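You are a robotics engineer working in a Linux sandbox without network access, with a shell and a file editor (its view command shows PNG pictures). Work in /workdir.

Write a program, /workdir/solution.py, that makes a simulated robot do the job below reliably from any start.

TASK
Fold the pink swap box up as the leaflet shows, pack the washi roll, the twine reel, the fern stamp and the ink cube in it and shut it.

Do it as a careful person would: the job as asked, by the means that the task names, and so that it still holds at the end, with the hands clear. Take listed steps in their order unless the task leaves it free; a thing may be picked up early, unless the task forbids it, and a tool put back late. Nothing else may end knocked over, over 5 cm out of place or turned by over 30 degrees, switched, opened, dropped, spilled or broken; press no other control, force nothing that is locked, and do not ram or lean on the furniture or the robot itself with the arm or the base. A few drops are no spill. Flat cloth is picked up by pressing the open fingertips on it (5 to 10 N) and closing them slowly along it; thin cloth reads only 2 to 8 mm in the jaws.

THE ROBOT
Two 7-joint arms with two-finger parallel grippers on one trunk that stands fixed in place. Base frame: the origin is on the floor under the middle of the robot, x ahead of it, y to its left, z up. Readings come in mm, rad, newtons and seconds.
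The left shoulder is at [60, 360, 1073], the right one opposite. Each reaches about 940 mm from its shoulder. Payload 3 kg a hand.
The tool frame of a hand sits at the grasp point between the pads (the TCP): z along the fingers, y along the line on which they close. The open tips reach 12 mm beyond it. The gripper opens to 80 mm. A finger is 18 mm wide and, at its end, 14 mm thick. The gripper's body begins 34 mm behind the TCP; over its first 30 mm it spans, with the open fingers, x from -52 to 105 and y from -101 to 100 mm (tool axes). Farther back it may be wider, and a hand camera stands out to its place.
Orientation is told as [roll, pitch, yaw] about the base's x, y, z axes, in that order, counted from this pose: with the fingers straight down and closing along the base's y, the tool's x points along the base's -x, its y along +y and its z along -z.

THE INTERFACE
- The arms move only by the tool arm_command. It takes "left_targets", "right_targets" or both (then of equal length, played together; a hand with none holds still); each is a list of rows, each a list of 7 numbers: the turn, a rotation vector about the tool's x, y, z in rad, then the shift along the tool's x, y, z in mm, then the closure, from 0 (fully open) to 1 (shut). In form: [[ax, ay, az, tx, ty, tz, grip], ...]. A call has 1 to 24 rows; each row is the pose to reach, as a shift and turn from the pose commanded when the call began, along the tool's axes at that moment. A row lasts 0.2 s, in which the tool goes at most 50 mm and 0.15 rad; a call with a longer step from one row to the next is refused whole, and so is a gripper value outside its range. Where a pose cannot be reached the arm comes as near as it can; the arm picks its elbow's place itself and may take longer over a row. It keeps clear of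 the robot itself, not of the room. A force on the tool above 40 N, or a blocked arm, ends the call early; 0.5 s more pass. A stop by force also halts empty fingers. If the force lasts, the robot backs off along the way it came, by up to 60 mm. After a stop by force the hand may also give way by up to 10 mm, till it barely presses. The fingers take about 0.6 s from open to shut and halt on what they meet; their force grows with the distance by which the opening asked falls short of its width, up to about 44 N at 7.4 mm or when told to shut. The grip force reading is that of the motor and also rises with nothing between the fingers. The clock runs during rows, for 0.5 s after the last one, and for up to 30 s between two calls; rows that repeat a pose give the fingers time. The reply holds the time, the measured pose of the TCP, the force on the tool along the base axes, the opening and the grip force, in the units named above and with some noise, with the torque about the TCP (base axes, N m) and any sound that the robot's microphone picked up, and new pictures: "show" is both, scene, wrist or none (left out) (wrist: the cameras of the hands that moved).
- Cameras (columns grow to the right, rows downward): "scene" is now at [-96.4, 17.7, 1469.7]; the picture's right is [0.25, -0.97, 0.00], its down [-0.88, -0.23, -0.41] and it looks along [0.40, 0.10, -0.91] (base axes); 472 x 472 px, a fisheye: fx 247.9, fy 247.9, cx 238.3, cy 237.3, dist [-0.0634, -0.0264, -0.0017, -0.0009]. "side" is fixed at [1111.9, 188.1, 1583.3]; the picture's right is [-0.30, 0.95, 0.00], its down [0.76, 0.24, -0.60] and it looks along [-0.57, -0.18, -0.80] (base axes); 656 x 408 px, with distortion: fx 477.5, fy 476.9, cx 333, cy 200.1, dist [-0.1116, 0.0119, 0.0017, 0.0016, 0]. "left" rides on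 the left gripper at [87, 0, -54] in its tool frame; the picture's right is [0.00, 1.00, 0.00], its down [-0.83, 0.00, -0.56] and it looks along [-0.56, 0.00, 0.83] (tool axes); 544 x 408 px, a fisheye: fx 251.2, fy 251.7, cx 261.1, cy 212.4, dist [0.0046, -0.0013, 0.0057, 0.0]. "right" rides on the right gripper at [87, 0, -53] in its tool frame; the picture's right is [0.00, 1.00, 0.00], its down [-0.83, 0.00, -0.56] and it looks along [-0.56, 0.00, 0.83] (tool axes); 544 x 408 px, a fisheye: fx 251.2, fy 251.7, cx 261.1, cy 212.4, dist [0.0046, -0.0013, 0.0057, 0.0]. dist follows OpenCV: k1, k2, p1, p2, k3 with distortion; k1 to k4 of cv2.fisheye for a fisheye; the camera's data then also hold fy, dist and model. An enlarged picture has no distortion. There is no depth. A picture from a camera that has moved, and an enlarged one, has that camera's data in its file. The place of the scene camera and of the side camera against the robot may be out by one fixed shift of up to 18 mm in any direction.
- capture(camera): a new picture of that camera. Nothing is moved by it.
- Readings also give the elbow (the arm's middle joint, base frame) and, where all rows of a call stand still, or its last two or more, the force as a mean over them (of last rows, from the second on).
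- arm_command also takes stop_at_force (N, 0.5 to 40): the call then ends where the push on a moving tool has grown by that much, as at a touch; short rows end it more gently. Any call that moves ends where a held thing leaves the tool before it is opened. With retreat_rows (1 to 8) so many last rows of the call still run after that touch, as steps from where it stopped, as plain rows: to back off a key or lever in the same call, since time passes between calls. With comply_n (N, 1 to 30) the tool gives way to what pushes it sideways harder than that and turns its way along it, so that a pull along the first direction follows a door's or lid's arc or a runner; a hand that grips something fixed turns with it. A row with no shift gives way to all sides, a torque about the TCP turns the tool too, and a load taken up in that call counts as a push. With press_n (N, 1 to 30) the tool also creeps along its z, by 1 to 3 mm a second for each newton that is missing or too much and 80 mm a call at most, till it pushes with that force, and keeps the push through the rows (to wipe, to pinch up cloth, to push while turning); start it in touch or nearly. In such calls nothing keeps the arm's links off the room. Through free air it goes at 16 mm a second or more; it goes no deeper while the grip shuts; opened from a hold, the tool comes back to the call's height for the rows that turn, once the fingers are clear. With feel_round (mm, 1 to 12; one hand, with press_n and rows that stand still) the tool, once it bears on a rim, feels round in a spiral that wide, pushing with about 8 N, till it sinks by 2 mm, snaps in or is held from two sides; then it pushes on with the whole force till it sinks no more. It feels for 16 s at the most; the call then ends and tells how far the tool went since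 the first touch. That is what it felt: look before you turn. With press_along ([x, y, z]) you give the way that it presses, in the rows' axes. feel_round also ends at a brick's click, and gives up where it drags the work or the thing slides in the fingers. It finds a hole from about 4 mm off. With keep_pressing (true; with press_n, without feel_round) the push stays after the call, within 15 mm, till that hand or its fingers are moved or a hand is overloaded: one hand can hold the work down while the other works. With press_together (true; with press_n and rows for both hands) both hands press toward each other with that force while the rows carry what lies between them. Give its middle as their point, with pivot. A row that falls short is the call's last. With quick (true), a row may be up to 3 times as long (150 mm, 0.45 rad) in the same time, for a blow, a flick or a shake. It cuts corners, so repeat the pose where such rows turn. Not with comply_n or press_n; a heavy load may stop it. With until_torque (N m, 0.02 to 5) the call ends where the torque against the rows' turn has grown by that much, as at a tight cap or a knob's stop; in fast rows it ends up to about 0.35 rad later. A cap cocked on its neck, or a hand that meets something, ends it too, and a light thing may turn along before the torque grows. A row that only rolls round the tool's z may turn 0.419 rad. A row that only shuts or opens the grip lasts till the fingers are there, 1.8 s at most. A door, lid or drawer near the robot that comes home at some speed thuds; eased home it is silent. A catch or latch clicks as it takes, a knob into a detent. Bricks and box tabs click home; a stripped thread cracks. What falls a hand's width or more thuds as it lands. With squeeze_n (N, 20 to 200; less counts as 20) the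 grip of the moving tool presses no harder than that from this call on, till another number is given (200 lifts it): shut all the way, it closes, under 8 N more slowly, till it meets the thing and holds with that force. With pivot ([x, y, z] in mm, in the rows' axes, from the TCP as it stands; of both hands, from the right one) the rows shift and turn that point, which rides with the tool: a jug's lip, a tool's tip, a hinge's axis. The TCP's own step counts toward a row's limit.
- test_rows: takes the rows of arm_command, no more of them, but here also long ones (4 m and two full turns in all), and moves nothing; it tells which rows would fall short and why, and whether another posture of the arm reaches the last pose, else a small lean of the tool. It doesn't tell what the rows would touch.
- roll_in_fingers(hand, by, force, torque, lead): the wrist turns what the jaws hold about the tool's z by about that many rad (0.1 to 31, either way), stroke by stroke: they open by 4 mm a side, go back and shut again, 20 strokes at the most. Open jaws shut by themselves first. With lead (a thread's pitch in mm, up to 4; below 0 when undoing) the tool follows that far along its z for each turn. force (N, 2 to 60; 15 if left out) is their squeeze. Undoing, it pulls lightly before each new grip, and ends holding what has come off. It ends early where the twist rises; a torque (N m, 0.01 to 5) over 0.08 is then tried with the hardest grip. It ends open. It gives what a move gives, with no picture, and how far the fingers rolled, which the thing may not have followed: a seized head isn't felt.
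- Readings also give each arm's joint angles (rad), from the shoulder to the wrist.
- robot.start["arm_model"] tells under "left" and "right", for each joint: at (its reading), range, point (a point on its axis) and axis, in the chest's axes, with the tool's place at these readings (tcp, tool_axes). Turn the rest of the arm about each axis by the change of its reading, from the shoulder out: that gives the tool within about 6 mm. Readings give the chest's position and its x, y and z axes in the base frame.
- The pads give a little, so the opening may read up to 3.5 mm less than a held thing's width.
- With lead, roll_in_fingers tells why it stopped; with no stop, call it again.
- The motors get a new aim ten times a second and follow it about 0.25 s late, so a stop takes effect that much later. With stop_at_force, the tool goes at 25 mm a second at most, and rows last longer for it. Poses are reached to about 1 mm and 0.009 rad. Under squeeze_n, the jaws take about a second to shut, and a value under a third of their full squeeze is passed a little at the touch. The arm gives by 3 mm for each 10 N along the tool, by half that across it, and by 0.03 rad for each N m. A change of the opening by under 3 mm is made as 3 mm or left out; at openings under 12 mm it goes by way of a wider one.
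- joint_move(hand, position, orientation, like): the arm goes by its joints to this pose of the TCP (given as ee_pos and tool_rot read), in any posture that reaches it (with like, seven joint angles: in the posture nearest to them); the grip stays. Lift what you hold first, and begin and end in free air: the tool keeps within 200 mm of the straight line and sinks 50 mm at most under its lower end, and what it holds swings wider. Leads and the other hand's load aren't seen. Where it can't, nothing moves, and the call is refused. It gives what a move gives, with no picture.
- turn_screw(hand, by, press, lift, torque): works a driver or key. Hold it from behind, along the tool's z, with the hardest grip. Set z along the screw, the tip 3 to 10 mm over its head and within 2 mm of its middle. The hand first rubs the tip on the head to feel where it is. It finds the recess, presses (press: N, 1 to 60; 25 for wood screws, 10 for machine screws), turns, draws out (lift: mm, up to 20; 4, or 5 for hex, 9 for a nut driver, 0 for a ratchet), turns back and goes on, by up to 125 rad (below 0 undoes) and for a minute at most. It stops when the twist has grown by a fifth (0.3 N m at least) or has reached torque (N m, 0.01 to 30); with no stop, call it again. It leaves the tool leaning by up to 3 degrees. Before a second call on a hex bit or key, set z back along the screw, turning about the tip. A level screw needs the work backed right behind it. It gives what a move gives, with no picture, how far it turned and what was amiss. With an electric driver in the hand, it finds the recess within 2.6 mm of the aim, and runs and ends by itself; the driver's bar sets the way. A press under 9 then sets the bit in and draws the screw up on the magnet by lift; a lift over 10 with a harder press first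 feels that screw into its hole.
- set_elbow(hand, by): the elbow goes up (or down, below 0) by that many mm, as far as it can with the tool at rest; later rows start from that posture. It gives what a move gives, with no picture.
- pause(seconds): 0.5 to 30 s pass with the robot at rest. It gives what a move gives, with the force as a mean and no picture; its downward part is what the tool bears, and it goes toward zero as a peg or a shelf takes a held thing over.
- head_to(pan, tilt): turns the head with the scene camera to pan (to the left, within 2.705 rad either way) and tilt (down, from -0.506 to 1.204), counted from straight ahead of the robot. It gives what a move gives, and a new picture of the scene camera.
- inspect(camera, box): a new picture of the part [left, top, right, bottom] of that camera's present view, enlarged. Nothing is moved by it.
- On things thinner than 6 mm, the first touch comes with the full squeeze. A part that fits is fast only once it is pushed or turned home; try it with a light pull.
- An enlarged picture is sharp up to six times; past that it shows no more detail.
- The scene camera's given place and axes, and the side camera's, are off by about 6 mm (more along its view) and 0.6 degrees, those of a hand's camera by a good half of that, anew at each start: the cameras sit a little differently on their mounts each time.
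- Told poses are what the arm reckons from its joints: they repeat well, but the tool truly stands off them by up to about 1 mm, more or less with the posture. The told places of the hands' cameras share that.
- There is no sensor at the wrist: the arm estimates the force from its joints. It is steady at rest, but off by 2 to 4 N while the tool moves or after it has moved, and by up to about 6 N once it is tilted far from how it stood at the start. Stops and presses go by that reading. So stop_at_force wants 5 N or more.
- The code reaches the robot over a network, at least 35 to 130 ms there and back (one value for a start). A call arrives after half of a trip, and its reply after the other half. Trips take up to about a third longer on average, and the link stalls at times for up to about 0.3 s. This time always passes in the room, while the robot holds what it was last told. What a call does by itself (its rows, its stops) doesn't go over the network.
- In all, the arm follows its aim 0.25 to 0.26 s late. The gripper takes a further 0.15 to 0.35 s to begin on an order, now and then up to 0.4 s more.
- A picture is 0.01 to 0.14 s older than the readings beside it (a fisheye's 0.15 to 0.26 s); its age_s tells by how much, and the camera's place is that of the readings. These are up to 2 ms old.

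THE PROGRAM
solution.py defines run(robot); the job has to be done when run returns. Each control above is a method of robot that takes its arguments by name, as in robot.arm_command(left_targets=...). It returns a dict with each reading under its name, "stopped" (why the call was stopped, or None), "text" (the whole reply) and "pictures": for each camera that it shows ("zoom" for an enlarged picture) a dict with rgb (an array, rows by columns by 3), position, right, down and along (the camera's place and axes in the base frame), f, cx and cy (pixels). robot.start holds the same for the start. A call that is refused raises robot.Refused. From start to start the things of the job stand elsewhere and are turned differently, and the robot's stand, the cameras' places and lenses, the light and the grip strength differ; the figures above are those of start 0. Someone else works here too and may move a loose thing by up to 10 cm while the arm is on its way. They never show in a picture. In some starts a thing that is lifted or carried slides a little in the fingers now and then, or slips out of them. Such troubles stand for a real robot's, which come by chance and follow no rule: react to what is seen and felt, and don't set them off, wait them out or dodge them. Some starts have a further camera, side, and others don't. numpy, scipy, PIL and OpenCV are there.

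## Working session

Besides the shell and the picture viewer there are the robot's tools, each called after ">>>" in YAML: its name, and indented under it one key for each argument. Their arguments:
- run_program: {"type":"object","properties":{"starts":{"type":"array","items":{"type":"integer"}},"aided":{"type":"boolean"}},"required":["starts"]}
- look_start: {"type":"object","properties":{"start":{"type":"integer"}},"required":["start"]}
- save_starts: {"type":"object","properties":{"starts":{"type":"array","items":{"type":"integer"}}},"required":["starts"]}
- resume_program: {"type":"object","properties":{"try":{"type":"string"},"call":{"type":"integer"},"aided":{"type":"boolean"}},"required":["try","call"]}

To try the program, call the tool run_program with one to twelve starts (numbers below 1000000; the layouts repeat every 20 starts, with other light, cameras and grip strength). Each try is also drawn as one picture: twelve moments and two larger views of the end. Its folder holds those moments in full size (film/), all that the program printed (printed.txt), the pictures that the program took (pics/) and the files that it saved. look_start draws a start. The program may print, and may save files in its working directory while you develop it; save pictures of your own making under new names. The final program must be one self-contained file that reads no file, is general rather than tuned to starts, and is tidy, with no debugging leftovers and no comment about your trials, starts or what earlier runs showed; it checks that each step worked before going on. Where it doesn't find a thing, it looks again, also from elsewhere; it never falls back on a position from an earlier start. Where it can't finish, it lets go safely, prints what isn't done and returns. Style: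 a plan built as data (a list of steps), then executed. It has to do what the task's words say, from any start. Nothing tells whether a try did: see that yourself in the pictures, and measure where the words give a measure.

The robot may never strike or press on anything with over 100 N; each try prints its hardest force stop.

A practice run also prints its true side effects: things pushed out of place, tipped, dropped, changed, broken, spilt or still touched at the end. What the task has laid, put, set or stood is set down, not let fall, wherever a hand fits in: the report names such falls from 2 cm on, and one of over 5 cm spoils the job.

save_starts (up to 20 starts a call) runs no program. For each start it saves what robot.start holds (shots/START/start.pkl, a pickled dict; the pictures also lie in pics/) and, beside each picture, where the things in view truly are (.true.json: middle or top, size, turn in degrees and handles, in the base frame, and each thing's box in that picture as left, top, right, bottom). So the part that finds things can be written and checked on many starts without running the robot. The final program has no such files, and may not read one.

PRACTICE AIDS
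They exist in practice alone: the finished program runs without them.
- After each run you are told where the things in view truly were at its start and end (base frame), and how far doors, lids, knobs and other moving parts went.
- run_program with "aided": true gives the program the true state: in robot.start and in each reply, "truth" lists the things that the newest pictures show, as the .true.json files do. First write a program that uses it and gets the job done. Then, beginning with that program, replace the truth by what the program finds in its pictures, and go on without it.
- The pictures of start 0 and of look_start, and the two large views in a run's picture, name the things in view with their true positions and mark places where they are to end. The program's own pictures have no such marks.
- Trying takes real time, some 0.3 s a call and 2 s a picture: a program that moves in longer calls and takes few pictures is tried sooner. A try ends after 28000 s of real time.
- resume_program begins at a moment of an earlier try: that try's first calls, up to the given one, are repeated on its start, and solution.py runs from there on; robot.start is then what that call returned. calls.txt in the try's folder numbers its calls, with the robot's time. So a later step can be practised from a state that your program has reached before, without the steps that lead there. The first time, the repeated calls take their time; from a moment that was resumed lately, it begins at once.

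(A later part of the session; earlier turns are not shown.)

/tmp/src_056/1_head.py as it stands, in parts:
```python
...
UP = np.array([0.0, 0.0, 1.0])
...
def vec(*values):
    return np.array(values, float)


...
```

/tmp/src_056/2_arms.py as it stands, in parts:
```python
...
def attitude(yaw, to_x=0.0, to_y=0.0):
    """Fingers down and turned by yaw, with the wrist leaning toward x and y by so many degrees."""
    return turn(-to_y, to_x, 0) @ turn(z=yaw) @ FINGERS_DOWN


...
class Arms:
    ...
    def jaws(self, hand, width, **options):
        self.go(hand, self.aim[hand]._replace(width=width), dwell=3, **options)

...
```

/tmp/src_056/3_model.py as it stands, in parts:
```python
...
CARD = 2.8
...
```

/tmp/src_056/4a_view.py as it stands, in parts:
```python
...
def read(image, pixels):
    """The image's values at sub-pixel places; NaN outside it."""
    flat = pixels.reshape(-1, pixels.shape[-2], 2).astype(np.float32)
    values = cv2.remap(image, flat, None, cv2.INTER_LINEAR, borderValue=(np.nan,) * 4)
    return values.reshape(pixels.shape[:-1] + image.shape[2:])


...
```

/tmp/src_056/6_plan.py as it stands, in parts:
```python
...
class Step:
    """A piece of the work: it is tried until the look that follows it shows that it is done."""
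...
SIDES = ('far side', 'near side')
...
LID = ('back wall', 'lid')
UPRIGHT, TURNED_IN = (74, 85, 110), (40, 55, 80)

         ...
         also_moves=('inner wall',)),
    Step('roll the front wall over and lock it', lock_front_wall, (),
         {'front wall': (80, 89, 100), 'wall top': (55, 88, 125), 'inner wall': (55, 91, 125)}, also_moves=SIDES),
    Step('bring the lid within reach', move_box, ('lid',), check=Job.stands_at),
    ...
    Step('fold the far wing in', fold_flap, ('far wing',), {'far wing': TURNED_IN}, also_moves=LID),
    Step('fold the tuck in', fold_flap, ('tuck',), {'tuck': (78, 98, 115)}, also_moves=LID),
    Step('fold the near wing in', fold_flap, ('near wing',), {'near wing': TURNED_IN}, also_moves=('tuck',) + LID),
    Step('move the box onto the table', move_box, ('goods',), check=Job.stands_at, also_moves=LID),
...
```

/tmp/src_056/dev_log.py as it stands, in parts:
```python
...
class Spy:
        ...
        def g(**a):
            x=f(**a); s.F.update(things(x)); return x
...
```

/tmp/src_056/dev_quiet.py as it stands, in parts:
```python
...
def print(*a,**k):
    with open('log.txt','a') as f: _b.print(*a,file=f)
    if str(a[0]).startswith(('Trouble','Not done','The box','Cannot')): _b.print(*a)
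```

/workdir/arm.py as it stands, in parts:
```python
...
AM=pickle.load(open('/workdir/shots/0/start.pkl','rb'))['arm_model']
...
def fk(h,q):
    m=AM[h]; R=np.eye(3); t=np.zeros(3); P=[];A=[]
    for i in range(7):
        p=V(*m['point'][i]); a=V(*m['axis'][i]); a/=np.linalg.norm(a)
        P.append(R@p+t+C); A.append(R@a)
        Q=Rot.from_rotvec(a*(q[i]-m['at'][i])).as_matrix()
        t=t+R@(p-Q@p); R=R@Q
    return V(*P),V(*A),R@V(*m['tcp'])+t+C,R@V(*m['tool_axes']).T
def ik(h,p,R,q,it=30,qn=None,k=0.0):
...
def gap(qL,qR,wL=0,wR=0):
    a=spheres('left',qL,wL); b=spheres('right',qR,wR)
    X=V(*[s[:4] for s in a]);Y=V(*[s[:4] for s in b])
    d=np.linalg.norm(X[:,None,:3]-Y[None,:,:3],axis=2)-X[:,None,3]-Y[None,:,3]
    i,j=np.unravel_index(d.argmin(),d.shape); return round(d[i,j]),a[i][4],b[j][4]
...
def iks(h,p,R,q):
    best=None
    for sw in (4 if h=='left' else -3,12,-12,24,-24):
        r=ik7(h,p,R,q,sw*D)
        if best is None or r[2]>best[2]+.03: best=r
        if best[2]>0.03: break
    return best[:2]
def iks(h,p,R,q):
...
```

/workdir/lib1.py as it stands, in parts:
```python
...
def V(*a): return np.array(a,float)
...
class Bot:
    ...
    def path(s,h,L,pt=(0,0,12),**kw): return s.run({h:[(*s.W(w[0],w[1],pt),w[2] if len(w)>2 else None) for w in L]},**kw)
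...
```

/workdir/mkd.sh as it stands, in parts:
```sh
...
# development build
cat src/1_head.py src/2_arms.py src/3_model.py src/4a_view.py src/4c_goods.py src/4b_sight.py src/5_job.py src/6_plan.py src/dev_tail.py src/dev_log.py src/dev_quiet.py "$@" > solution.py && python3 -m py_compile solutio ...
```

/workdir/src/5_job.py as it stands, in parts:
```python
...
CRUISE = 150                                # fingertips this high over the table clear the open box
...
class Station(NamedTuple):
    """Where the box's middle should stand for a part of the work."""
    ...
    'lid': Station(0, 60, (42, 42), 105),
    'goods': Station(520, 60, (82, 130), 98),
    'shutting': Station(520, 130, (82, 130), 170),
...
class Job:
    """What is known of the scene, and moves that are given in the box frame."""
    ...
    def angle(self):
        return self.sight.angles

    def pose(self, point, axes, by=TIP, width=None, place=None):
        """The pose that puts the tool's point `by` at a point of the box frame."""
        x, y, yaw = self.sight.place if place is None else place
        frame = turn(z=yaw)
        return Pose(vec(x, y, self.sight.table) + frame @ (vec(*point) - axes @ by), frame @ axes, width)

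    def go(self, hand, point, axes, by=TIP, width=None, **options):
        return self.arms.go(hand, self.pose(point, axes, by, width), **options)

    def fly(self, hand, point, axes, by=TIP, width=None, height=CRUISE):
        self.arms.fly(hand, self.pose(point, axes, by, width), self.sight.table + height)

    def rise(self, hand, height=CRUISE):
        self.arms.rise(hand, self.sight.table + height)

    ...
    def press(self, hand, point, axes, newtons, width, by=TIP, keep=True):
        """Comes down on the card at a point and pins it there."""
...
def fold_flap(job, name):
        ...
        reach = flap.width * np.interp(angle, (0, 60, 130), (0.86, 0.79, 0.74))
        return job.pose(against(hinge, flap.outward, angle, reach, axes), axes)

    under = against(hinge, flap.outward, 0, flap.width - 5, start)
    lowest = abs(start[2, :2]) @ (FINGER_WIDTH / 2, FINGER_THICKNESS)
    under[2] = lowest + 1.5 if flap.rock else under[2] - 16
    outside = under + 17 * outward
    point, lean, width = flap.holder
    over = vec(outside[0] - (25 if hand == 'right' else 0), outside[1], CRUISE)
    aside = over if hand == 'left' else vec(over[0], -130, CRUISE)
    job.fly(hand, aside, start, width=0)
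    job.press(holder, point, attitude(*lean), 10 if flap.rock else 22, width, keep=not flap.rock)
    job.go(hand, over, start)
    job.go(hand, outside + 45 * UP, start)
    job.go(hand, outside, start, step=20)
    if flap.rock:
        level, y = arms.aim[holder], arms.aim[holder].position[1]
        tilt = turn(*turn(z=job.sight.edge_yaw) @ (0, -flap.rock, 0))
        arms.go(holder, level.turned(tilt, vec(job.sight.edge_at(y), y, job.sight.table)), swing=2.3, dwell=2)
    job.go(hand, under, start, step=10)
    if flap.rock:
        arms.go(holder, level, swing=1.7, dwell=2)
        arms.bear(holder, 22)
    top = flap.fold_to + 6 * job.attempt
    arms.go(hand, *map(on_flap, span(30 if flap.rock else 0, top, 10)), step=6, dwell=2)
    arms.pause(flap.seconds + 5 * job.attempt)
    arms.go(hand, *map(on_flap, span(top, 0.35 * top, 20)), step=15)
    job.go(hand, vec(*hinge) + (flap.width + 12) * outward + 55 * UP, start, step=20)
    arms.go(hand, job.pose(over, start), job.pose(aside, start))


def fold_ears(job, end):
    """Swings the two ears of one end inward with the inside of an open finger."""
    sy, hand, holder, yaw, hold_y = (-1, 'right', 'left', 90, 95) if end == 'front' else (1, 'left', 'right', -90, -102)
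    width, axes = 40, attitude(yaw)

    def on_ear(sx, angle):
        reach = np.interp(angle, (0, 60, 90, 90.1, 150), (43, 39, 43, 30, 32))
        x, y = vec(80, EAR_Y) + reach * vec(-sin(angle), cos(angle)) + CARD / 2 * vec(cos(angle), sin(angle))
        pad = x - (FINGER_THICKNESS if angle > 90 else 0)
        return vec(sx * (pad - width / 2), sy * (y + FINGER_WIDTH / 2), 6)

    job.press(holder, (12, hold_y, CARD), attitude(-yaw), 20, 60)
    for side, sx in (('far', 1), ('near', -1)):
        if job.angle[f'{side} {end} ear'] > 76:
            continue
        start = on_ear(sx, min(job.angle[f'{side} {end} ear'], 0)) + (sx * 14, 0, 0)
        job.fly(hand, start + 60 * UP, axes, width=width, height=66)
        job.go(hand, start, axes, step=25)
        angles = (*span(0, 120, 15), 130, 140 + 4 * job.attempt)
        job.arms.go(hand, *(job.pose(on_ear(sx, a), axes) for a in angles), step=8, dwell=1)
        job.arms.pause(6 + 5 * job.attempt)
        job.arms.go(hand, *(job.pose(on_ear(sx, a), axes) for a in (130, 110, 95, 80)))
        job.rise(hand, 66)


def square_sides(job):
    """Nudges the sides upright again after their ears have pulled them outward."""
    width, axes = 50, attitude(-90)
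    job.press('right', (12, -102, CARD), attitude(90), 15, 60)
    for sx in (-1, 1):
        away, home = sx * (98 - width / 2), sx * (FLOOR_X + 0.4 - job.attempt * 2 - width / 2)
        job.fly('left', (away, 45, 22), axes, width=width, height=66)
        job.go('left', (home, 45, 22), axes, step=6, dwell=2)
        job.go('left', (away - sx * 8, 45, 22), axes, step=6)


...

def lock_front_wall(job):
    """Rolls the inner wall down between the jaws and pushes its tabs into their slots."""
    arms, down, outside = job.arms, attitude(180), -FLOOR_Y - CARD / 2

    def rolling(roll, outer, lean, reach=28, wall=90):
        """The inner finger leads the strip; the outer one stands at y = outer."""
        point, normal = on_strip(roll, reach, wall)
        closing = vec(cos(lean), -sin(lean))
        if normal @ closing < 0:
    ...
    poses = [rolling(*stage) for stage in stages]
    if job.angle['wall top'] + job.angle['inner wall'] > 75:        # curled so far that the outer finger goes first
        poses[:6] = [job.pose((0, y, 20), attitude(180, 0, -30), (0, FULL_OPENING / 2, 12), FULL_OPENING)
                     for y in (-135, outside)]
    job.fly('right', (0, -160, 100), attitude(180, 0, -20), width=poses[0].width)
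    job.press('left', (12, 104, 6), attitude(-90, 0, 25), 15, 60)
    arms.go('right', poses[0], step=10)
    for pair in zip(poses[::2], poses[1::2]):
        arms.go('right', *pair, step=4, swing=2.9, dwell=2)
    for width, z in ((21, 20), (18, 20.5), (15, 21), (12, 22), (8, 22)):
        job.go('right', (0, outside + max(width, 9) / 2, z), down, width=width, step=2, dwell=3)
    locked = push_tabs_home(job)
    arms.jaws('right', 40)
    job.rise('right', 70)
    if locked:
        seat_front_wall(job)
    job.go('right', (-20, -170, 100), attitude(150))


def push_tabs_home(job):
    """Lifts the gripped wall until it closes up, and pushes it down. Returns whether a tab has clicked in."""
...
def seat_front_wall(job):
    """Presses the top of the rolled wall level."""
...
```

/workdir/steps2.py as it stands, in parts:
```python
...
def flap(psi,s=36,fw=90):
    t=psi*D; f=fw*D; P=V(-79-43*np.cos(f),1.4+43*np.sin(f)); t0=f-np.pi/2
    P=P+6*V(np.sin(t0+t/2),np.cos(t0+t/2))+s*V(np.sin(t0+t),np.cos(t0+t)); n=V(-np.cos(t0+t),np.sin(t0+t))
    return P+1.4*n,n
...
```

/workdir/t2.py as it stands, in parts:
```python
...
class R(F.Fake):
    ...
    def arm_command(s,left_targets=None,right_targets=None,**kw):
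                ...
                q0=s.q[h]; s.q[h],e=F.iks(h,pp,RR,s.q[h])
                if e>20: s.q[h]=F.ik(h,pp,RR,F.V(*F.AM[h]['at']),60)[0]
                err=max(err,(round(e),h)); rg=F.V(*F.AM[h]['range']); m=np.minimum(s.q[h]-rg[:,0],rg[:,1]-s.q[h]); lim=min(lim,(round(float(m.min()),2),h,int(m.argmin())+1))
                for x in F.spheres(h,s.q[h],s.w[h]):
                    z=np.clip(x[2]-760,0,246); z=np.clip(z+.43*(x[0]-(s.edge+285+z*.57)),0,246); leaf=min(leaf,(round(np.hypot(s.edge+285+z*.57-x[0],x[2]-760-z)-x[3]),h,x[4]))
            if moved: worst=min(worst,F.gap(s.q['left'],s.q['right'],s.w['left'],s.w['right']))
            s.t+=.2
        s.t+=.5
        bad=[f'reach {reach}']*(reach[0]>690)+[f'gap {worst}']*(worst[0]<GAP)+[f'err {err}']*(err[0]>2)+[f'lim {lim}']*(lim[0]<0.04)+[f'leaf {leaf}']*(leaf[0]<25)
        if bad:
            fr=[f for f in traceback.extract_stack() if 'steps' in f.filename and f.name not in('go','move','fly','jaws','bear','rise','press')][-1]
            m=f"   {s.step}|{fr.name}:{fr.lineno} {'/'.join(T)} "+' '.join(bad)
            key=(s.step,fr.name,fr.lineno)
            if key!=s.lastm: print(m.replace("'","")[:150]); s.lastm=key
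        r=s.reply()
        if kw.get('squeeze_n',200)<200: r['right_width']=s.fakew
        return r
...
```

```bash
cd /workdir; grep -A30 "near side up" runs/057_start126/log.txt | cut -c1-330; echo; grep -A30 "fold the near wing in$" runs/057_start113/log.txt | cut -c1-330 | head -12; grep '!!' runs/057_start113/log.txt | cut -c1-200 | head -3; echo; grep -h -e OVERR -e stray -e '!!' runs/057_start{135,144}/log.txt | cut -c1-200; grep -A12 "pack the ink" runs/057_start144/log.txt | cut -c1-150| head -14
```

```text
243 fold the near side up
   v9 [397.7 182.8   3.8] [ 0.6 -1.1  0.2] fit 0.93 3s near_side=84 near_front_ear=1(-1) near_back_ear=1
300 fold the front ears in
   !! fold_ears 1148 ['right hand out of reach, approached as far as the arm can: row 14 (row 14: the arm would meet the other arm; short by 5.0 mm and 0.0 rad)'] [0.64, 0.27, -0.24, 2.79, 0.65, 0.11, -1.74] [0.48, 0.61, 0.43, 2.14, -0.54, 0.5, -0.32]
Trouble in "fold the front ears in": a pose is out of reach
   v10 [407.6 204.8   5.5] [ 0.9 -0.8  0. ] fit 0.95 4s far_side=73 near_side=83 far_front_ear=89(87) near_front_ear=40(40)
   !! fold_ears 1148 ['right hand out of reach, approached as far as the arm can: row 11 (row 11: the arm would meet the other arm; short by 5.0 mm and 0.0 rad)'] [0.7, 0.29, -0.35, 2.77, 0.76, 0.14, -1.86] [0.48, 0.62, 0.44, 2.11, -0.52, 0.52, -0.37]
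Trouble in "fold the front ears in": a pose is out of reach
   v11 [413.2 211.5   6.9] [ 0.9 -1.2 -0. ] fit 0.96 3s far_side=72 near_side=83 far_front_ear=87(87) near_front_ear=40(40)
   v12 [413.4 211.4   7. ] [ 0.7 -1.   0.1] fit 0.91 3s far_side=72 near_side=71 far_front_ear=82(81) near_front_ear=94(94)
420 bring the back ears within reach
   v13 [457.5 183.5   3.5] [ 0.5 -1.5 -0.1] fit 0.85 1s 
   v14 [468.9 182.6   1.9] [ 0.9 -1.3 -0.2] fit 0.77 1s 
486 fold the back ears in
   v15 [469.3 183.2   2. ] [ 0.3 -0.8 -0.1] fit 0.85 3s far_side=71 near_side=72 far_back_ear=92 near_back_ear=93
538 square the sides
   v16 [469.9 183.8   2. ] [ 0.9 -1.2 -0.2] fit 0.84 2s far_side=84 near_side=84
571 bring the front to the edge of the table
   v17 [418.3 180.5  -2.3] [ 0.6 -0.5  0.2] fit 0.91 1s 
   v18 [397.5 181.9  -2.7] [ 0.9 -1.1 -0.1] fit 0.93 1s 
637 raise the front wall
   v19 [397.7 181.5  -2.9] [ 0.7 -0.4  0. ] fit 0.82 2s front_wall=49(47) wall_top=41(38) inner_wall=7(14)
677 roll the front wall over and lock it
   v20 [398.3 181.3  -2.8] [ 1.3 -0.7  0.1] fit 0.89 4s front_wall=93(89) wall_top=36(88) inner_wall=91(92) far_side=89 near_side=88
   v21 [398.9 181.5  -2.6] [ 0.9 -0.5  0.3] fit 0.84 4s front_wall=93(89) wall_top=36(88) inner_wall=92(90) far_side=89 near_side=89
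   v22 [399.3 181.   -2.6] [ 0.9 -1.  -0.1] fit 0.84 4s front_wall=93(89) wall_top=36(88) inner_wall=92(91) far_side=89 near_side=89
Not done: roll the front wall over and lock it; bring the lid within reach; raise the back wall; keep the lid at the edge of the table; fold the far wing in; fold the tuck in; fold the near wing in; move the box onto the table; pack the washi roll; pack the twine reel; pack the fern stamp; pack the ink cube; move the box between

783 fold the near wing in
   !! fold_flap 1110 ['right hand out of reach, approached as far as the arm can: row 7 (row 7: the arm would meet the other arm; short by 37.0 mm and 0.0 rad)'] [-0.21, 0.34, 0.39, 2.56, 0.15, 0.63, -2.73] [0.82, 0.33, 0.54, 2.14, -1.03, 0.72, -0.54]
Trouble in "fold the near wing in": a pose is out of reach
   v21 [393.1  72.4   0.1] [0.1 0.4 0.1] fit 0.57 4s back_wall=10 lid=4(6) tuck=112(97) near_wing=-0
   OVERRIDE ['tuck']
   !! fold_flap 1110 ['right hand out of reach, approached as far as the arm can: row 7 (row 7: the arm would meet the other arm; short by 45.0 mm and 0.0 rad)'] [-0.24, 0.34, 0.39, 2.57, 0.14, 0.63, -2.74] [1.42, 0.29, -0.1, 2.17, -0.82, 0.57, -0.67]
Trouble in "fold the near wing in": a pose is out of reach
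   v22 [394.1  83.    0.3] [-0.1  0.5 -0.2] fit 0.60 4s back_wall=10 lid=4(6) tuck=110(96) near_wing=-1
   OVERRIDE ['tuck']
   !! fold_flap 1110 ['right hand out of reach, approached as far as the arm can: row 6 (row 6: the arm would meet the other arm; short by 10.0 mm and 0.0 rad)'] [-0.26, 0.33, 0.39, 2.57, 0.13, 0.63, -2.74] [1.01, 0.3, 0.32, 2.15, -0.96, 0.65, -0.59]
Trouble in "fold the near wing in": a pose is out of reach
   v23 [395.3  92.8   0.5] [ 0.3  0.8 -0.3] fit 0.54 3s back_wall=10 lid=4(6) tuck=112(95) near_wing=1
   !! fold_flap 1110 ['right hand out of reach, approached as far as the arm can: row 7 (row 7: the arm would meet the other arm; short by 37.0 mm and 0.0 rad)'] [-0.21, 0.34, 0.39, 2.56, 0.15, 0.63, 
   !! fold_flap 1110 ['right hand out of reach, approached as far as the arm can: row 7 (row 7: the arm would meet the other arm; short by 45.0 mm and 0.0 rad)'] [-0.24, 0.34, 0.39, 2.57, 0.14, 0.63, 
   !! fold_flap 1110 ['right hand out of reach, approached as far as the arm can: row 6 (row 6: the arm would meet the other arm; short by 10.0 mm and 0.0 rad)'] [-0.26, 0.33, 0.39, 2.57, 0.13, 0.63, 

   stray 44
   OVERRIDE ['tuck', 'far wing']
   OVERRIDE ['tuck', 'far wing']
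862 pack the ink cube
   v29 goods 0 i 0.82 [-13.4  -3.5] 0
Trouble in "pack the ink cube": the ink cube is not in the jaws
   v30 [534.6  96.6  -0.5] [ 0.6  0.1 -0.5] fit 0.59 1s 
   v31 goods 0 i 0.16 [-84.4 -52.5] 6
   v32 goods 128 i 0.43 -
   v33 goods 128 i 0.81 [-1.4 -0.5] -0
   v34 goods 0 i 0.84 [-0.4  0. ] -0
   v35 goods 0 i 0.75 [ 1.4 -0.6] -2
   v36 [534.6  96.6  -0.5] [ 0.6  0.1 -0.5] fit 0.62 1s 
913 move the box between the hands
   v37 [534.7 167.3  -0.6] [ 0.7 -0.2 -0.6] fit 0.66 2s back_wall=10 lid=5(7)
934 bring the lid over, wings inside
   v38 [536.8 165.   -4. ] [-0.2  0.   0.3] fit 0.67 5s back_wall=88(91) lid=64(62) tuck=85(95) far_wing=96(86) near_wing=97
```

```bash
cd /workdir; cat arm.py; python3 - <<'E'
from arm import *
for l,r,wl,wr in (([0.64, 0.27, -0.24, 2.79, 0.65, 0.11, -1.74],[0.48, 0.61, 0.43, 2.14, -0.54, 0.5, -0.32],60,40),([0.7, 0.29, -0.35, 2.77, 0.76, 0.14, -1.86],[0.48, 0.62, 0.44, 2.11, -0.52, 0.52, -0.37],60,40),
 ([-0.21, 0.34, 0.39, 2.56, 0.15, 0.63, -2.73],[0.82, 0.33, 0.54, 2.14, -1.03, 0.72, -0.54],76,0),([-0.24, 0.34, 0.39, 2.57, 0.14, 0.63, -2.74],[1.42, 0.29, -0.1, 2.17, -0.82, 0.57, -0.67],76,0),([-0.26, 0.33, 0.39, 2.57, 0.13, 0.63, -2.74],[1.01, 0.3, 0.32, 2.15, -0.96, 0.65, -0.59],76,0)):
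    print(gap(V(*l),V(*r),wl,wr), fk('left',V(*l))[2].round(), fk('right',V(*r))[2].round())
E
grep -B12 -m1 "out of reach" runs/057_start126/trace.txt | cut -c1-110;  grep -B6 -m1 "out of reach" runs/057_start113/trace.txt | cut -c1-110
```

```text
import pickle,numpy as np
from lib1 import *
AM=pickle.load(open('/workdir/shots/0/start.pkl','rb'))['arm_model']
C=V(0,0,1073.1)
def fk(h,q):
    m=AM[h]; R=np.eye(3); t=np.zeros(3); P=[];A=[]
    for i in range(7):
        p=V(*m['point'][i]); a=V(*m['axis'][i]); a/=np.linalg.norm(a)
        P.append(R@p+t+C); A.append(R@a)
        Q=Rot.from_rotvec(a*(q[i]-m['at'][i])).as_matrix()
        t=t+R@(p-Q@p); R=R@Q
    return V(*P),V(*A),R@V(*m['tcp'])+t+C,R@V(*m['tool_axes']).T
def ik(h,p,R,q,it=30,qn=None,k=0.0):
    q=V(*q); rg=V(*AM[h]['range'])
    for _ in range(it):
        P,A,x,Rx=fk(h,q); e=np.r_[(p-x)/300,Rot.from_matrix(R@Rx.T).as_rotvec()]
        J=np.r_[np.cross(A,x-P).T/300,A.T]; Ji=J.T@np.linalg.inv(J@J.T+1e-4*np.eye(6))
        d=Ji@e
        if qn is not None: d+=k*(np.eye(7)-Ji@J)@(qn-q)
        q=np.clip(q+d*min(1,0.3/(abs(d).max()+1e-9)),rg[:,0],rg[:,1])
        if qn is None and abs(e).max()<1e-4: break
    P,A,x,Rx=fk(h,q)
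    return q,np.linalg.norm(p-x)+300*Rot.from_matrix(R@Rx.T).magnitude()
def hand_spheres(w=0):
    S=[]
    for y in np.linspace(-86,86,13):
        S+=[(0,y,-50,15,'body'),(0,y,-72,19,'body'),(0,y,-98,20,'body')]
    for s in(-1,1): S+=[(0,s*(w/2+6.7),5,8,'finger'),(0,s*(w/2+12),-10,9,'finger'),(0,s*(w/2+16),-25,10,'finger')]
    S+=[(-40,y,z,13,'lbox') for y in(-6,6) for z in(-54,-74)]+[(93,0,-66,23,'cam'),(60,0,-82,8,'cam')]
    S+=[(0,0,z,45,'wrist') for z in(-150,-175,-200,-225,-250)]+[(0,60,-135,28,'knob'),(0,-60,-125,12,'knob')]
    return S
def spheres(h,q,w=0):
    P,A,x,R=fk(h,q); S=[(*(x+R@V(*s[:3])),s[3],s[4]) for s in hand_spheres(w)]
    W=P[5]; E=P[3]; j7=x-207*R[:,2]
    S+=[(*(W+A[5]*d),50,'j6') for d in(-45,-20,0,20,45)]+[(*(W+(j7-W)*.5),48,'l6')]
    back=A[4]*np.sign(A[4]@(E-W))
    S+=[(*(W+back*d+A[5]*s*o),r,'fore') for d,o,r in((50,55,35),(100,50,32),(150,45,32),(200,25,40),(250,0,58),(300,0,58)) for s in(-1,1)]
    S+=[(*(E+A[3]*d),60,'elbow') for d in(-50,0,50)]
    return S
def gap(qL,qR,wL=0,wR=0):
    a=spheres('left',qL,wL); b=spheres('right',qR,wR)
    X=V(*[s[:4] for s in a]);Y=V(*[s[:4] for s in b])
    d=np.linalg.norm(X[:,None,:3]-Y[None,:,:3],axis=2)-X[:,None,3]-Y[None,:,3]
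    i,j=np.unravel_index(d.argmin(),d.shape); return round(d[i,j]),a[i][4],b[j][4]
def swivel(P):
    S=P[1];W=P[5];E=P[3]; u=(W-S)/np.linalg.norm(W-S); e=(E-S)-((E-S)@u)*u; z=V(0,0,1)-u[2]*u; z/=np.linalg.norm(z); y=np.cross(z,u)
    return np.arctan2(e@y,e@z),u,e
def ik7(h,p,R,q,sw=0.):
    q=V(*q); rg=V(*AM[h]['range'])
    for _ in range(40):
        P,A,x,Rx=fk(h,q); e=np.r_[(p-x)/300,Rot.from_matrix(R@Rx.T).as_rotvec()]
        J=np.r_[np.cross(A,x-P).T/300,A.T]; Ji=J.T@np.linalg.inv(J@J.T+1e-5*np.eye(6)); d=Ji@e
        n=np.linalg.svd(J)[2][-1]; s0=swivel(P)[0]; ds=(swivel(fk(h,q+1e-3*n)[0])[0]-s0)/1e-3
        es=sw-s0; d+=n*np.clip(es*ds/(ds*ds+1e-3),-.2,.2)
        q=q+d*min(1,0.3/(abs(d).max()+1e-9))
        if abs(e).max()<1e-4 and abs(es)<2e-3: break
    P,A,x,Rx=fk(h,q)
    return q,np.linalg.norm(p-x)+300*Rot.from_matrix(R@Rx.T).magnitude(),np.minimum(q-rg[:,0],rg[:,1]-q).min()
def iks(h,p,R,q):
    best=None
    for sw in (4 if h=='left' else -3,12,-12,24,-24):
        r=ik7(h,p,R,q,sw*D)
        if best is None or r[2]>best[2]+.03: best=r
        if best[2]>0.03: break
    return best[:2]
def iks(h,p,R,q):
    q=V(*q); rg=V(*AM[h]['range']); sw=(4 if h=='left' else -3)*D
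    def cost(q):
        m=np.minimum(q-rg[:,0],rg[:,1]-q)
        return (swivel(fk(h,q)[0])[0]-sw)**2+0.01*q[4]**2+30*(np.maximum(0,0.08-m)**2).sum()
    for it in range(14):
        P,A,x,Rx=fk(h,q); e=np.r_[(p-x)/300,Rot.from_matrix(R@Rx.T).as_rotvec()]
        J=np.r_[np.cross(A,x-P).T/300,A.T]; d=J.T@np.linalg.solve(J@J.T+1e-3*np.eye(6),e)
        if it<4:
            n=np.linalg.svd(J)[2][-1]; g=(cost(q+1e-3*n)-cost(q-1e-3*n))/2e-3; d-=n*np.clip(g*.6,-.03,.03)
        elif abs(e).max()<3e-4: break
        q=np.clip(q+d*min(1,0.1/(abs(d).max()+1e-9)),rg[:,0],rg[:,1])
    P,A,x,Rx=fk(h,q)
    return q,np.linalg.norm(p-x)+300*Rot.from_matrix(R@Rx.T).magnitude()
(35, 'j6', 'wrist') [403. 275. 775.] [384.  93. 777.]
(35, 'j6', 'wrist') [410. 302. 774.] [388. 102. 781.]
(90, 'j6', 'cam') [414. 257. 778.] [234. 211. 924.]
(93, 'j6', 'cam') [411. 269. 776.] [236. 210. 919.]
(96, 'j6', 'cam') [416. 277. 779.] [241. 210. 924.]
304.1 fold_ears:1140 l [ 11.4  94.7 150.6] F[ 0.1 -0.5 -0.1] w60.1 
305.5 fold_ears:1140 l [11.1 95.2 58.7] F[ 0.4  0.1 -0.8] w60.1 
307.1 fold_ears:1140 l [12.3 94.1  8.5] F[-0.6  0.5 -2.1] w60.1 
308.9 fold_ears:1140 l [12.3 94.4  3.3] F[ 1.6  0.6 -0.4] w60.1 stopped in row 5 (left hand): the force on the
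310.9 fold_ears:1140 l [12.4 94.3  3.1] F[-1.8  1.9 18.1] w60.1 
312.6 fold_ears:1145 r [  75.2 -127.6   65.8] F[-0.5 -1.3  2.2] w39.9 
313.8 fold_ears:1146 r [  75.1 -126.9    5.9] F[ 1.1 -1.5  1.7] w39.9 
318.4 fold_ears:1148 r [ 24.4 -60.8   6.3] F[-1.6 -0.7  2.9] w39.9 
326.6 fold_ears:1150 r [ 18.8 -93.1   6.3] F[-0.1 -0.8  1.4] w39.9 
327.9 fold_ears:1151 r [ 18.6 -93.1  66.2] F[ 0.9 -0.9  1.2] w39.9 
329.3 fold_ears:1145 r [ -74.9 -127.8   66. ] F[-0.1 -1.5  1.8] w39.9 
330.5 fold_ears:1146 r [ -75.6 -126.8    5.8] F[ 0.4 -0.6  0.6] w39.9 
333.9 fold_ears:1148 r [-18.5 -90.2   6.5] F[-2.5 -2.   1.3] w39.9 right hand out of reach, approached as far 
789.0 fold_flap:1108 r [-151.  -130.2  148.7] F[0.6 0.6 0.9] w0.0 
792.0 fold_flap:1109 l [ 15.8 194.4 150.4] F[-1.2 -0.4  0.4] w77.1 
793.2 fold_flap:1109 l [ 16.  194.5  60.9] F[-2.  -1.6  0.7] w77.1 
794.7 fold_flap:1109 l [ 16.2 194.9  11.9] F[-0.9 -0.9  0.5] w77.1 
796.3 fold_flap:1109 l [ 16.8 195.2   7.2] F[-0.8 -0.8  0.1] w77.1 stopped in row 5 (left hand): the force on 
798.3 fold_flap:1109 l [ 17.  195.    6.5] F[-8.1 -0.1 23. ] w77.1 
800.4 fold_flap:1110 r [-151.6  147.3  150.7] F[ 0.3 -0.5  0.8] w0.0 right hand out of reach, approached as fa
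```

```bash
cd /workdir; python3 - <<'E'
s=open('arm.py').read()
s=s.replace("    S+=[(*(E+A[3]*d),60,'elbow') for d in(-50,0,50)]\n","    S+=[(*(E+A[3]*d),60,'elbow') for d in(-50,0,50)]\n    S+=[(*(P[1]+A[1]*d),60,'shoulder') for d in(-70,-35,0,35,70)]+[(*(P[1]+(P[2]-P[1])*t),60,'upper') for t in(.25,.5,.75,1)]+[(*(P[1]-V(0,0,d)),65,'base') for d in(60,120,180,240)]\n")
open('arm.py','w').write(s)
from arm import *
for l,r,wl,wr in (
 ([-0.21, 0.34, 0.39, 2.56, 0.15, 0.63, -2.73],[0.82, 0.33, 0.54, 2.14, -1.03, 0.72, -0.54],76,0),([-0.24, 0.34, 0.39, 2.57, 0.14, 0.63, -2.74],[1.42, 0.29, -0.1, 2.17, -0.82, 0.57, -0.67],76,0),([-0.26, 0.33, 0.39, 2.57, 0.13, 0.63, -2.74],[1.01, 0.3, 0.32, 2.15, -0.96, 0.65, -0.59],76,0)):
    print(gap(V(*l),V(*r),wl,wr), fk('right',V(*r))[0][5].round(), fk('left',V(*l))[0][:4].round().tolist())
E
```

```text
(23, 'shoulder', 'wrist') [ 180.  108. 1117.] [[60.0, 360.0, 1073.0], [60.0, 360.0, 1073.0], [163.0, 382.0, 1371.0], [240.0, 366.0, 1346.0]]
(25, 'shoulder', 'wrist') [ 175.  101. 1107.] [[60.0, 360.0, 1073.0], [60.0, 360.0, 1073.0], [162.0, 385.0, 1371.0], [240.0, 372.0, 1346.0]]
(28, 'shoulder', 'wrist') [ 184.  104. 1114.] [[60.0, 360.0, 1073.0], [60.0, 360.0, 1073.0], [159.0, 386.0, 1372.0], [237.0, 375.0, 1347.0]]
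```

```bash
cd /workdir; python3 - <<'E'
p='src/5_job.py'; s=open(p).read()
old=s[s.index("    over = vec(outside[0] - (25"):s.index("    job.go(hand, outside, start, step=20)")]
new='''    over = vec(*outside[:2], CRUISE if hand == 'left' else 62)
    aside = over if hand == 'left' else vec(over[0] - 10, -150, 90)     # where it waits clear of the other arm
    job.fly(hand, aside, start, width=0)
    job.press(holder, point, attitude(*lean), 10 if flap.rock else 22, width, keep=not flap.rock)
    arms.go(hand, job.pose(over, start), job.pose(outside + 45 * UP, start))
'''
s=s.replace(old,new)
s=s.replace("""    sy, hand, holder, yaw, hold_y = (-1, 'right', 'left', 90, 95) if end == 'front' else (1, 'left', 'right', -90, -102)
""","""    sy, hand, holder, yaw = (-1, 'right', 'left', 90) if end == 'front' else (1, 'left', 'right', -90)
""")
s=s.replace("job.press(holder, (12, hold_y, CARD), attitude(-yaw), 20, 60)","job.press(holder, (12, -sy * 102, 4.5), attitude(-yaw, 0, -sy * 12), 20, 60)")
s=s.replace("    job.press('right', (12, -102, CARD), attitude(90), 15, 60)\n    for sx in (-1, 1):","    job.press('right', (12, -102, 4.5), attitude(90, 0, -12), 15, 60)\n    for sx in (-1, 1):")
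s=s.replace("""    locked = push_tabs_home(job)
    arms.jaws('right', 40)
    job.rise('right', 70)
    if locked:
        seat_front_wall(job)
""","""    locked = push_tabs_home(job)
    arms.jaws('right', 40)
    job.rise('right', 70)
    if locked:
        job.angle.update(LOCKED)
        seat_front_wall(job)
""")
s=s.replace("""        arms.go('right', *pair, step=4, swing=2.9, dwell=2)
""","""        arms.go('right', *pair, step=4, swing=2.9, dwell=2)
    job.angle.update(CURLED)
""")
s=s.replace("def lock_front_wall(job):","""CURLED = {'front wall': 52, 'wall top': 54, 'inner wall': 60}       # the strip, rolled once and let go
LOCKED = {'front wall': 89, 'wall top': 87, 'inner wall': 92}


def lock_front_wall(job):""")
open(p,'w').write(s)
p='src/6_plan.py'; s=open(p).read()
s=s.replace("""lock_front_wall, (),
         {'front wall': (80, 89, 100), 'wall top': (55, 88, 125), 'inner wall': (55, 91, 125)}, also_moves=SIDES),""","""lock_front_wall, (), {'front wall': (78, 89, 105)}, also_moves=SIDES),""")
s=s.replace("(74, 85, 110), (40, 55, 80)","(74, 85, 120), (40, 55, 110)").replace("{'tuck': (78, 98, 115)}","{'tuck': (76, 96, 135)}")
open(p,'w').write(s)
s=open('t2.py').read()
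s=s.replace("[f'gap {worst}']*(worst[0]<GAP)","[f'gap {worst}']*(worst[0]<(GAP if not set(worst[1:])<={'body','cam','finger','lbox'} else 22))")
open('t2.py','w').write(s)
E
(for k in 5 6 7 11 3; do GAP=50 python3 t2.py $k > /tmp/t2_$k.txt 2>&1; done &) ; for k in 13 14 15 1 9; do GAP=50 python3 t2.py $k > /tmp/t2_$k.txt 2>&1; done; sleep 5; cat /tmp/t2_{5,6,13,7,11,1,9,3,14,15}.txt | grep -v time | cut -c1-100
```

```text
LAYOUT 5 edge 351 stations [[391.0, 170.0], [473.0, 170.0], [393.0, 60.0], [481.0, 60.0], [481.0, 13
   fold the front ears in|fold_ears:1147 right gap (26, j6, wrist)
   fold the back ears in|fold_ears:1145 left leaf (20, left, body)
   raise the front wall|raise_front_wall:1192 right gap (34, fore, j6)
   raise the front wall|raise_front_wall:1194 right gap (47, j6, lbox)
   fold the near wing in|fold_flap:1108 right err (14, right) lim (0.0, right, 4)
   fold the near wing in|fold_flap:1110 right gap (21, shoulder, wrist)
   fold the near wing in|fold_flap:1124 right gap (30, shoulder, wrist)
   fold the near wing in|stand_back:907 right lim (0.0, right, 4)
   fold the near wing in|stand_back:909 right lim (0.02, right, 4)
LAYOUT 6 edge 351.0 stations [[391.0, 182.0], [473.0, 182.0], [393.0, 82.0], [481.0, 75.0], [481.0, 
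   fold the front ears in|fold_ears:1147 right gap (25, j6, wrist)
   fold the back ears in|fold_ears:1145 left leaf (20, left, body)
   raise the front wall|raise_front_wall:1192 right gap (35, fore, j6)
   raise the front wall|raise_front_wall:1194 right gap (44, j6, lbox)
   fold the near wing in|fold_flap:1110 right gap (6, shoulder, wrist)
   fold the near wing in|fold_flap:1111 right gap (39, shoulder, wrist)
   fold the near wing in|fold_flap:1121 right gap (45, shoulder, wrist)
   fold the near wing in|fold_flap:1123 right gap (44, shoulder, wrist)
   fold the near wing in|fold_flap:1124 right gap (16, shoulder, wrist)
   fold the near wing in|fold_flap:1125 right gap (31, shoulder, wrist)
LAYOUT 13 edge 351.0 stations [[391.0, 170.0], [473.0, 170.0], [393.0, 60.0], [481.0, 60.0], [481.0,
   fold the front ears in|fold_ears:1147 right gap (26, j6, wrist)
   fold the back ears in|fold_ears:1145 left leaf (20, left, body)
   raise the front wall|raise_front_wall:1192 right gap (34, fore, j6)
   raise the front wall|raise_front_wall:1194 right gap (47, j6, lbox)
   fold the near wing in|fold_flap:1108 right err (14, right) lim (0.0, right, 4)
   fold the near wing in|fold_flap:1110 right gap (21, shoulder, wrist)
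   fold the near wing in|fold_flap:1124 right gap (30, shoulder, wrist)
   fold the near wing in|stand_back:907 right lim (0.0, right, 4)
   fold the near wing in|stand_back:909 right lim (0.02, right, 4)
LAYOUT 7 edge 393.0 stations [[433.0, 170.0], [480.0, 170.0], [435.0, 60.0], [520.0, 60.0], [520.0, 
   fold the front ears in|fold_ears:1147 right gap (40, j6, wrist)
   raise the front wall|raise_front_wall:1192 right gap (41, fore, j6)
   raise the front wall|raise_front_wall:1194 right gap (48, j6, lbox)
   fold the near wing in|fold_flap:1110 right gap (47, shoulder, wrist)
LAYOUT 11 edge 391.0 stations [[431.0, 170.0], [480.0, 170.0], [433.0, 60.0], [520.0, 60.0], [520.0,
   fold the front ears in|fold_ears:1147 right gap (39, j6, wrist)
   raise the front wall|raise_front_wall:1192 right gap (41, fore, j6)
   raise the front wall|raise_front_wall:1194 right gap (48, j6, lbox)
   fold the near wing in|fold_flap:1110 right gap (45, shoulder, wrist)
LAYOUT 1 edge 401.0 stations [[441.0, 170.0], [480.0, 170.0], [443.0, 68.0], [520.0, 61.0], [520.0, 
   bring the blank to the|drag_blank:1018 right leaf (23, right, body)
   fold the front ears in|fold_ears:1147 right gap (43, j6, wrist)
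   raise the front wall|raise_front_wall:1192 right gap (43, fore, j6)
   raise the front wall|raise_front_wall:1194 right gap (49, j6, lbox)
   fold the near wing in|fold_flap:1110 right gap (48, shoulder, wrist)
LAYOUT 9 edge 401.0 stations [[441.0, 170.0], [480.0, 170.0], [443.0, 60.0], [520.0, 60.0], [520.0, 
   fold the front ears in|fold_ears:1147 right gap (43, j6, wrist)
   raise the front wall|raise_front_wall:1192 right gap (43, fore, j6)
   raise the front wall|raise_front_wall:1194 right gap (49, j6, lbox)
LAYOUT 3 edge 551.0 stations [[591.0, 171.0], [591.0, 171.0], [593.0, 71.0], [633.0, 64.0], [633.0, 
   fold the far side up|fold_flap:1108 left reach (693, left)
   fold the far side up|fold_flap:1111 left reach (693, left)
   fold the far side up|fold_flap:1125 left reach (693, left)
   raise the front wall|raise_front_wall:1192 right gap (49, wrist, lbox)
LAYOUT 14 edge 451 stations [[491.0, 246.0], [491.0, 246.0], [493.0, 146.0], [533.0, 139.0], [533.0,
   fold the front ears in|fold_ears:1147 right gap (36, j6, wrist)
   raise the front wall|raise_front_wall:1192 right gap (48, j6, lbox)
LAYOUT 15 edge 501 stations [[541.0, 253.0], [541.0, 253.0], [543.0, 153.0], [583.0, 146.0], [583.0,
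   fold the near side up|fold_flap:1123 right gap (49, j6, cam)
   fold the front ears in|fold_ears:1147 right gap (46, j6, wrist)
   raise the front wall|raise_front_wall:1192 right gap (45, j6, lbox)
   raise the front wall|raise_front_wall:1194 right gap (48, j6, lbox)
   pack the twine reel|set_down:1352 right reach (693, right)
```

```bash
cd /workdir; python3 - <<'E'
p='src/5_job.py'; s=open(p).read()
old=s[s.index("    over = vec(*outside[:2], CRUISE if"):s.index("    job.go(hand, outside, start, step=20)")]
new='''    aside = (*outside[:2], CRUISE) if hand == 'left' else (outside[0] - 10, -130, 90)   # clear of the other arm
    job.fly(hand, aside, start, width=0)
    job.press(holder, point, attitude(*lean), 10 if flap.rock else 22, width, keep=not flap.rock)
    job.go(hand, outside + 45 * UP, start)
'''
s=s.replace(old,new)
s=s.replace("    arms.go(hand, job.pose(over, start), job.pose(aside, start))\n","    job.go(hand, aside, start)\n")
s=s.replace("    'goods': Station(520","    'wing': Station(520, 60, (42, 82), 98),\n    'goods': Station(520")
open(p,'w').write(s)
p='src/6_plan.py'; s=open(p).read()
s=s.replace("    Step('fold the near wing in'","    Step('bring the near wing within reach', move_box, ('wing',), check=Job.stands_at, also_moves=LID),\n    Step('fold the near wing in'")
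open(p,'w').write(s)
E
cat > /tmp/hs.py <<'E'
import sys; sys.path.insert(0,'/workdir')
from arm import *
G={}; exec(open('/workdir/src/1_head.py').read()+open('/workdir/src/2_arms.py').read(),G); att=G['attitude']
def solve(h,p,R,q=None):
    q=V(*AM[h]['at']) if q is None else q
    q,e=ik(h,p,R,q,80,qn=V(*AM[h]['at']),k=0.0)
    for _ in range(12): q,e=iks(h,p,R,q)
    return q,e
def tool(box,pt,R): return V(*box,760)+V(*pt)-R@V(0,0,12)
def lim(h,q): rg=V(*AM[h]['range']); return np.minimum(q-rg[:,0],rg[:,1]-q).min()
def search(name,rights,wr,cands):
    print(name); out=[]
    boxes=[(396,182),(496,246),(596,171)]
    QR={b:[solve('right',tool(b,pt,R),R)[0] for pt,R in rights] for b in boxes}
    for pt,a in cands:
        R=att(*a); row=[]
        for b in boxes:
            q,e=solve('left',tool(b,pt,R),R); g=min(gap(q,r,60,wr) for r in QR[b]); row.append((g[0],round(lim('left',q),2),round(q[4],1),round(q[5],1),round(e)))
        out.append((min(r[0] for r in row),pt,a,row))
    for o in sorted(out,key=lambda o:-o[0])[:7]: print(str(o).replace('np.float64','').replace(' ',''))
search('ears',[((x,y,6),att(90)) for x,y in((-18,-90),(-24,-60),(24,-60))],40,[((12,y,4),(-90,tx,ty)) for y in(95,150) for tx in(0,-10,-20,10) for ty in(-10,0,12,25)])
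search('wall',[((-35,y,z),att(90,0,-25)) for y,z in((-80,80),(-47,52),(-80,100))],0,[((20,y,4),(-90,tx,ty)) for y in(45,104) for tx in(0,-10,-20,10) for ty in(-10,0,12,25)])
E
python3 /tmp/hs.py
```

```text
ears
(124,(12,150,4),(-90,10,25),[(124,(0.38),(0.7),(0.5),0),(129,(0.71),(0.5),(0.7),0),(135,(1.02),(0.5),(0.8),0)])
(121,(12,150,4),(-90,-20,25),[(121,(0.08),(2.0),(0.4),0),(130,(0.38),(1.6),(0.3),0),(135,(0.5),(-0.3),(-0.1),0)])
(119,(12,150,4),(-90,-10,25),[(127,(0.32),(1.6),(0.4),0),(119,(0.57),(1.1),(0.4),0),(119,(0.84),(1.0),(0.4),0)])
(118,(12,150,4),(-90,0,25),[(118,(0.33),(1.1),(0.4),0),(121,(0.62),(0.8),(0.5),0),(127,(0.9),(0.7),(0.6),0)])
(118,(12,150,4),(-90,-20,12),[(118,(0.01),(-0.2),(-0.6),0),(118,(0.28),(-0.8),(-0.3),0),(118,(0.44),(-0.5),(-0.1),0)])
(95,(12,150,4),(-90,-10,0),[(95,(0.11),(0.1),(-0.2),0),(102,(0.41),(-0.2),(-0.0),0),(104,(0.73),(-0.4),(0.2),0)])
(92,(12,150,4),(-90,-20,0),[(104,(0.25),(-2.6),(0.1),0),(92,(0.23),(-0.0),(-0.3),0),(104,(0.43),(-0.3),(-0.1),0)])
wall
(127,(20,104,4),(-90,10,25),[(127,(0.4),(0.8),(0.5),0),(127,(0.71),(0.6),(0.7),0),(127,(1.04),(0.5),(0.8),0)])
(123,(20,104,4),(-90,0,25),[(123,(0.35),(1.2),(0.4),0),(123,(0.62),(0.8),(0.5),0),(123,(0.93),(0.7),(0.5),0)])
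(116,(20,104,4),(-90,-10,25),[(120,(0.36),(1.7),(0.3),0),(120,(0.58),(1.2),(0.4),0),(116,(0.86),(1.1),(0.4),0)])
(111,(20,104,4),(-90,-20,25),[(111,(0.08),(2.2),(0.4),0),(119,(0.39),(-0.7),(-0.2),0),(119,(0.47),(-0.6),(-0.1),0)])
(102,(20,104,4),(-90,-20,12),[(102,(0.0),(-0.1),(-0.6),5),(102,(0.24),(-0.7),(-0.3),0),(102,(0.43),(-0.5),(-0.1),0)])
(100,(20,104,4),(-90,10,12),[(100,(0.35),(0.4),(0.4),0),(101,(0.66),(0.2),(0.5),0),(109,(1.02),(0.2),(0.7),0)])
(86,(20,104,4),(-90,0,0),[(92,(0.25),(-0.3),(0.1),0),(86,(0.53),(-0.2),(0.3),0),(92,(0.89),(-0.2),(0.4),0)])
```

```bash
cd /workdir; sed -i '/^search(/d' /tmp/hs.py; cat >> /tmp/hs.py <<'E'
search('ears',[((x,y,6),att(90)) for x,y in((-18,-90),(-24,-60),(24,-60))],40,[((12,y,4),(-90,tx,ty)) for y in(102,115) for tx in(0,4) for ty in(0,20,25)])
search('ears2',[((x,y,6),att(90,0,-10)) for x,y in((-18,-90),(-24,-60),(24,-60))],40,[((12,y,4),(-90,tx,ty)) for y in(102,115) for tx in(0,) for ty in(0,25)])
search('wall',[((-35,y,z),att(90,0,-25)) for y,z in((-80,80),(-47,52),(-80,100))],0,[((x,y,4),(-90,tx,ty)) for x in(20,) for y in(45,55) for tx in(0,) for ty in(0,8,15,22)])
E
python3 /tmp/hs.py; grep -A16 "== raise the front" runs/057_start126/trace.txt | cut -c1-100
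```

```text
ears
(85,(12,115,4),(-90,4,25),[(85,(0.34),(1.1),(0.4),0),(90,(0.63),(0.7),(0.6),0),(98,(0.94),(0.6),(0.6),0)])
(83,(12,115,4),(-90,0,25),[(83,(0.33),(1.2),(0.4),0),(86,(0.6),(0.8),(0.5),0),(93,(0.9),(0.7),(0.5),0)])
(72,(12,102,4),(-90,4,25),[(72,(0.35),(1.1),(0.4),0),(77,(0.62),(0.7),(0.5),0),(86,(0.94),(0.7),(0.6),0)])
(70,(12,102,4),(-90,0,25),[(70,(0.34),(1.3),(0.4),0),(73,(0.59),(0.8),(0.5),0),(81,(0.9),(0.7),(0.5),0)])
(68,(12,115,4),(-90,4,20),[(68,(0.32),(1.0),(0.3),0),(73,(0.6),(0.6),(0.5),0),(84,(0.92),(0.5),(0.6),0)])
(64,(12,115,4),(-90,0,20),[(64,(0.32),(1.2),(0.3),0),(68,(0.57),(0.7),(0.4),0),(80,(0.88),(0.6),(0.5),0)])
(61,(12,115,4),(-90,0,0),[(69,(0.22),(-0.3),(0.1),0),(61,(0.5),(-0.2),(0.2),0),(69,(0.86),(-0.2),(0.4),0)])
ears2
(113,(12,115,4),(-90,0,25),[(113,(0.33),(1.2),(0.4),0),(113,(0.6),(0.8),(0.5),0),(113,(0.9),(0.7),(0.5),0)])
(100,(12,102,4),(-90,0,25),[(100,(0.34),(1.3),(0.4),0),(100,(0.59),(0.8),(0.5),0),(100,(0.9),(0.7),(0.5),0)])
(81,(12,115,4),(-90,0,0),[(81,(0.22),(-0.3),(0.1),0),(81,(0.5),(-0.2),(0.2),0),(81,(0.86),(-0.2),(0.4),0)])
(68,(12,102,4),(-90,0,0),[(68,(0.22),(-0.3),(0.1),0),(68,(0.5),(-0.2),(0.2),0),(68,(0.87),(-0.2),(0.4),0)])
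wall
(74,(20,55,4),(-90,0,22),[(76,(0.38),(1.3),(0.3),0),(74,(0.6),(0.8),(0.4),0),(77,(0.93),(0.7),(0.5),0)])
(67,(20,45,4),(-90,0,22),[(68,(0.39),(1.3),(0.3),0),(67,(0.6),(0.9),(0.4),0),(69,(0.94),(0.7),(0.5),0)])
(53,(20,55,4),(-90,0,0),[(53,(0.29),(-0.3),(0.1),0),(53,(0.54),(-0.2),(0.3),0),(53,(0.93),(-0.2),(0.5),0)])
(51,(20,55,4),(-90,0,8),[(52,(0.27),(0.4),(0.1),0),(51,(0.53),(0.2),(0.2),0),(60,(0.91),(0.2),(0.4),0)])
(50,(20,55,4),(-90,0,15),[(50,(0.35),(1.1),(0.2),0),(57,(0.56),(0.6),(0.3),0),(68,(0.91),(0.4),(0.4),0)])
(46,(20,45,4),(-90,0,0),[(46,(0.3),(-0.3),(0.1),0),(46,(0.55),(-0.2),(0.3),0),(46,(0.94),(-0.1),(0.5),0)])
(45,(20,45,4),(-90,0,8),[(45,(0.28),(0.4),(0.1),0),(45,(0.54),(0.2),(0.2),0),(52,(0.92),(0.2),(0.4),0)])
== raise the front wall
639.8 raise_front_wall:1188 r [ -63.4 -192.   149.6] F[-1.4 -0.6  2. ] w0.0 
641.2 raise_front_wall:1188 r [ -63.1 -191.3   55.6] F[-2.5 -0.1 -0.9] w0.0 
643.1 raise_front_wall:1189 l [ 20.   44.7 150. ] F[1.  2.2 1.6] w59.7 
644.5 raise_front_wall:1189 l [20.6 45.3 58. ] F[-0.7  0.5  1.2] w59.7 
646.1 raise_front_wall:1189 l [19.5 44.6  8.8] F[ 0.5 -0.1 -0.2] w59.7 
647.8 raise_front_wall:1189 l [20.7 45.3  3.4] F[ 0.3  0.  -0.8] w59.7 stopped in row 5 (left hand):
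649.8 raise_front_wall:1189 l [20.7 45.2  3.1] F[-2.3  2.7 19.8] w59.7 
651.0 raise_front_wall:1190 r [ -62.5 -190.3  -18.9] F[-0.1 -0.4  0.3] w0.0 
652.1 raise_front_wall:1191 r [ -63.4 -173.2  -18.5] F[-0.2 -0.5  1.6] w0.0 
657.1 raise_front_wall:1192 r [-35.4 -86.9  82.5] F[ 1.  -1.7  1.3] w0.0 
660.2 raise_front_wall:1193 r [-35.1 -51.1  52.4] F[ 0.5  2.6 13.2] w0.0 
668.8 raise_front_wall:1195 r [ -35.5 -136.4   96.4] F[-1.4 -0.3  0.8] w0.0 
670.6 stand_back:907 l [ 19.7  45.1 142.7] F[-0.5 -0.5  0.7] w59.7 
672.0 stand_back:907 r [ -35.5 -136.   150. ] F[ 0.  -0.8  2. ] w0.0 
673.0 stand_back:909 l [ 19.8  45.  150. ] F[-0.3  0.6 -1.3] w59.7 
675.0 stand_back:909 l [ 82.9 240.4 159.6] F[-0.9 -0.4 -0.1] w79.5 
```

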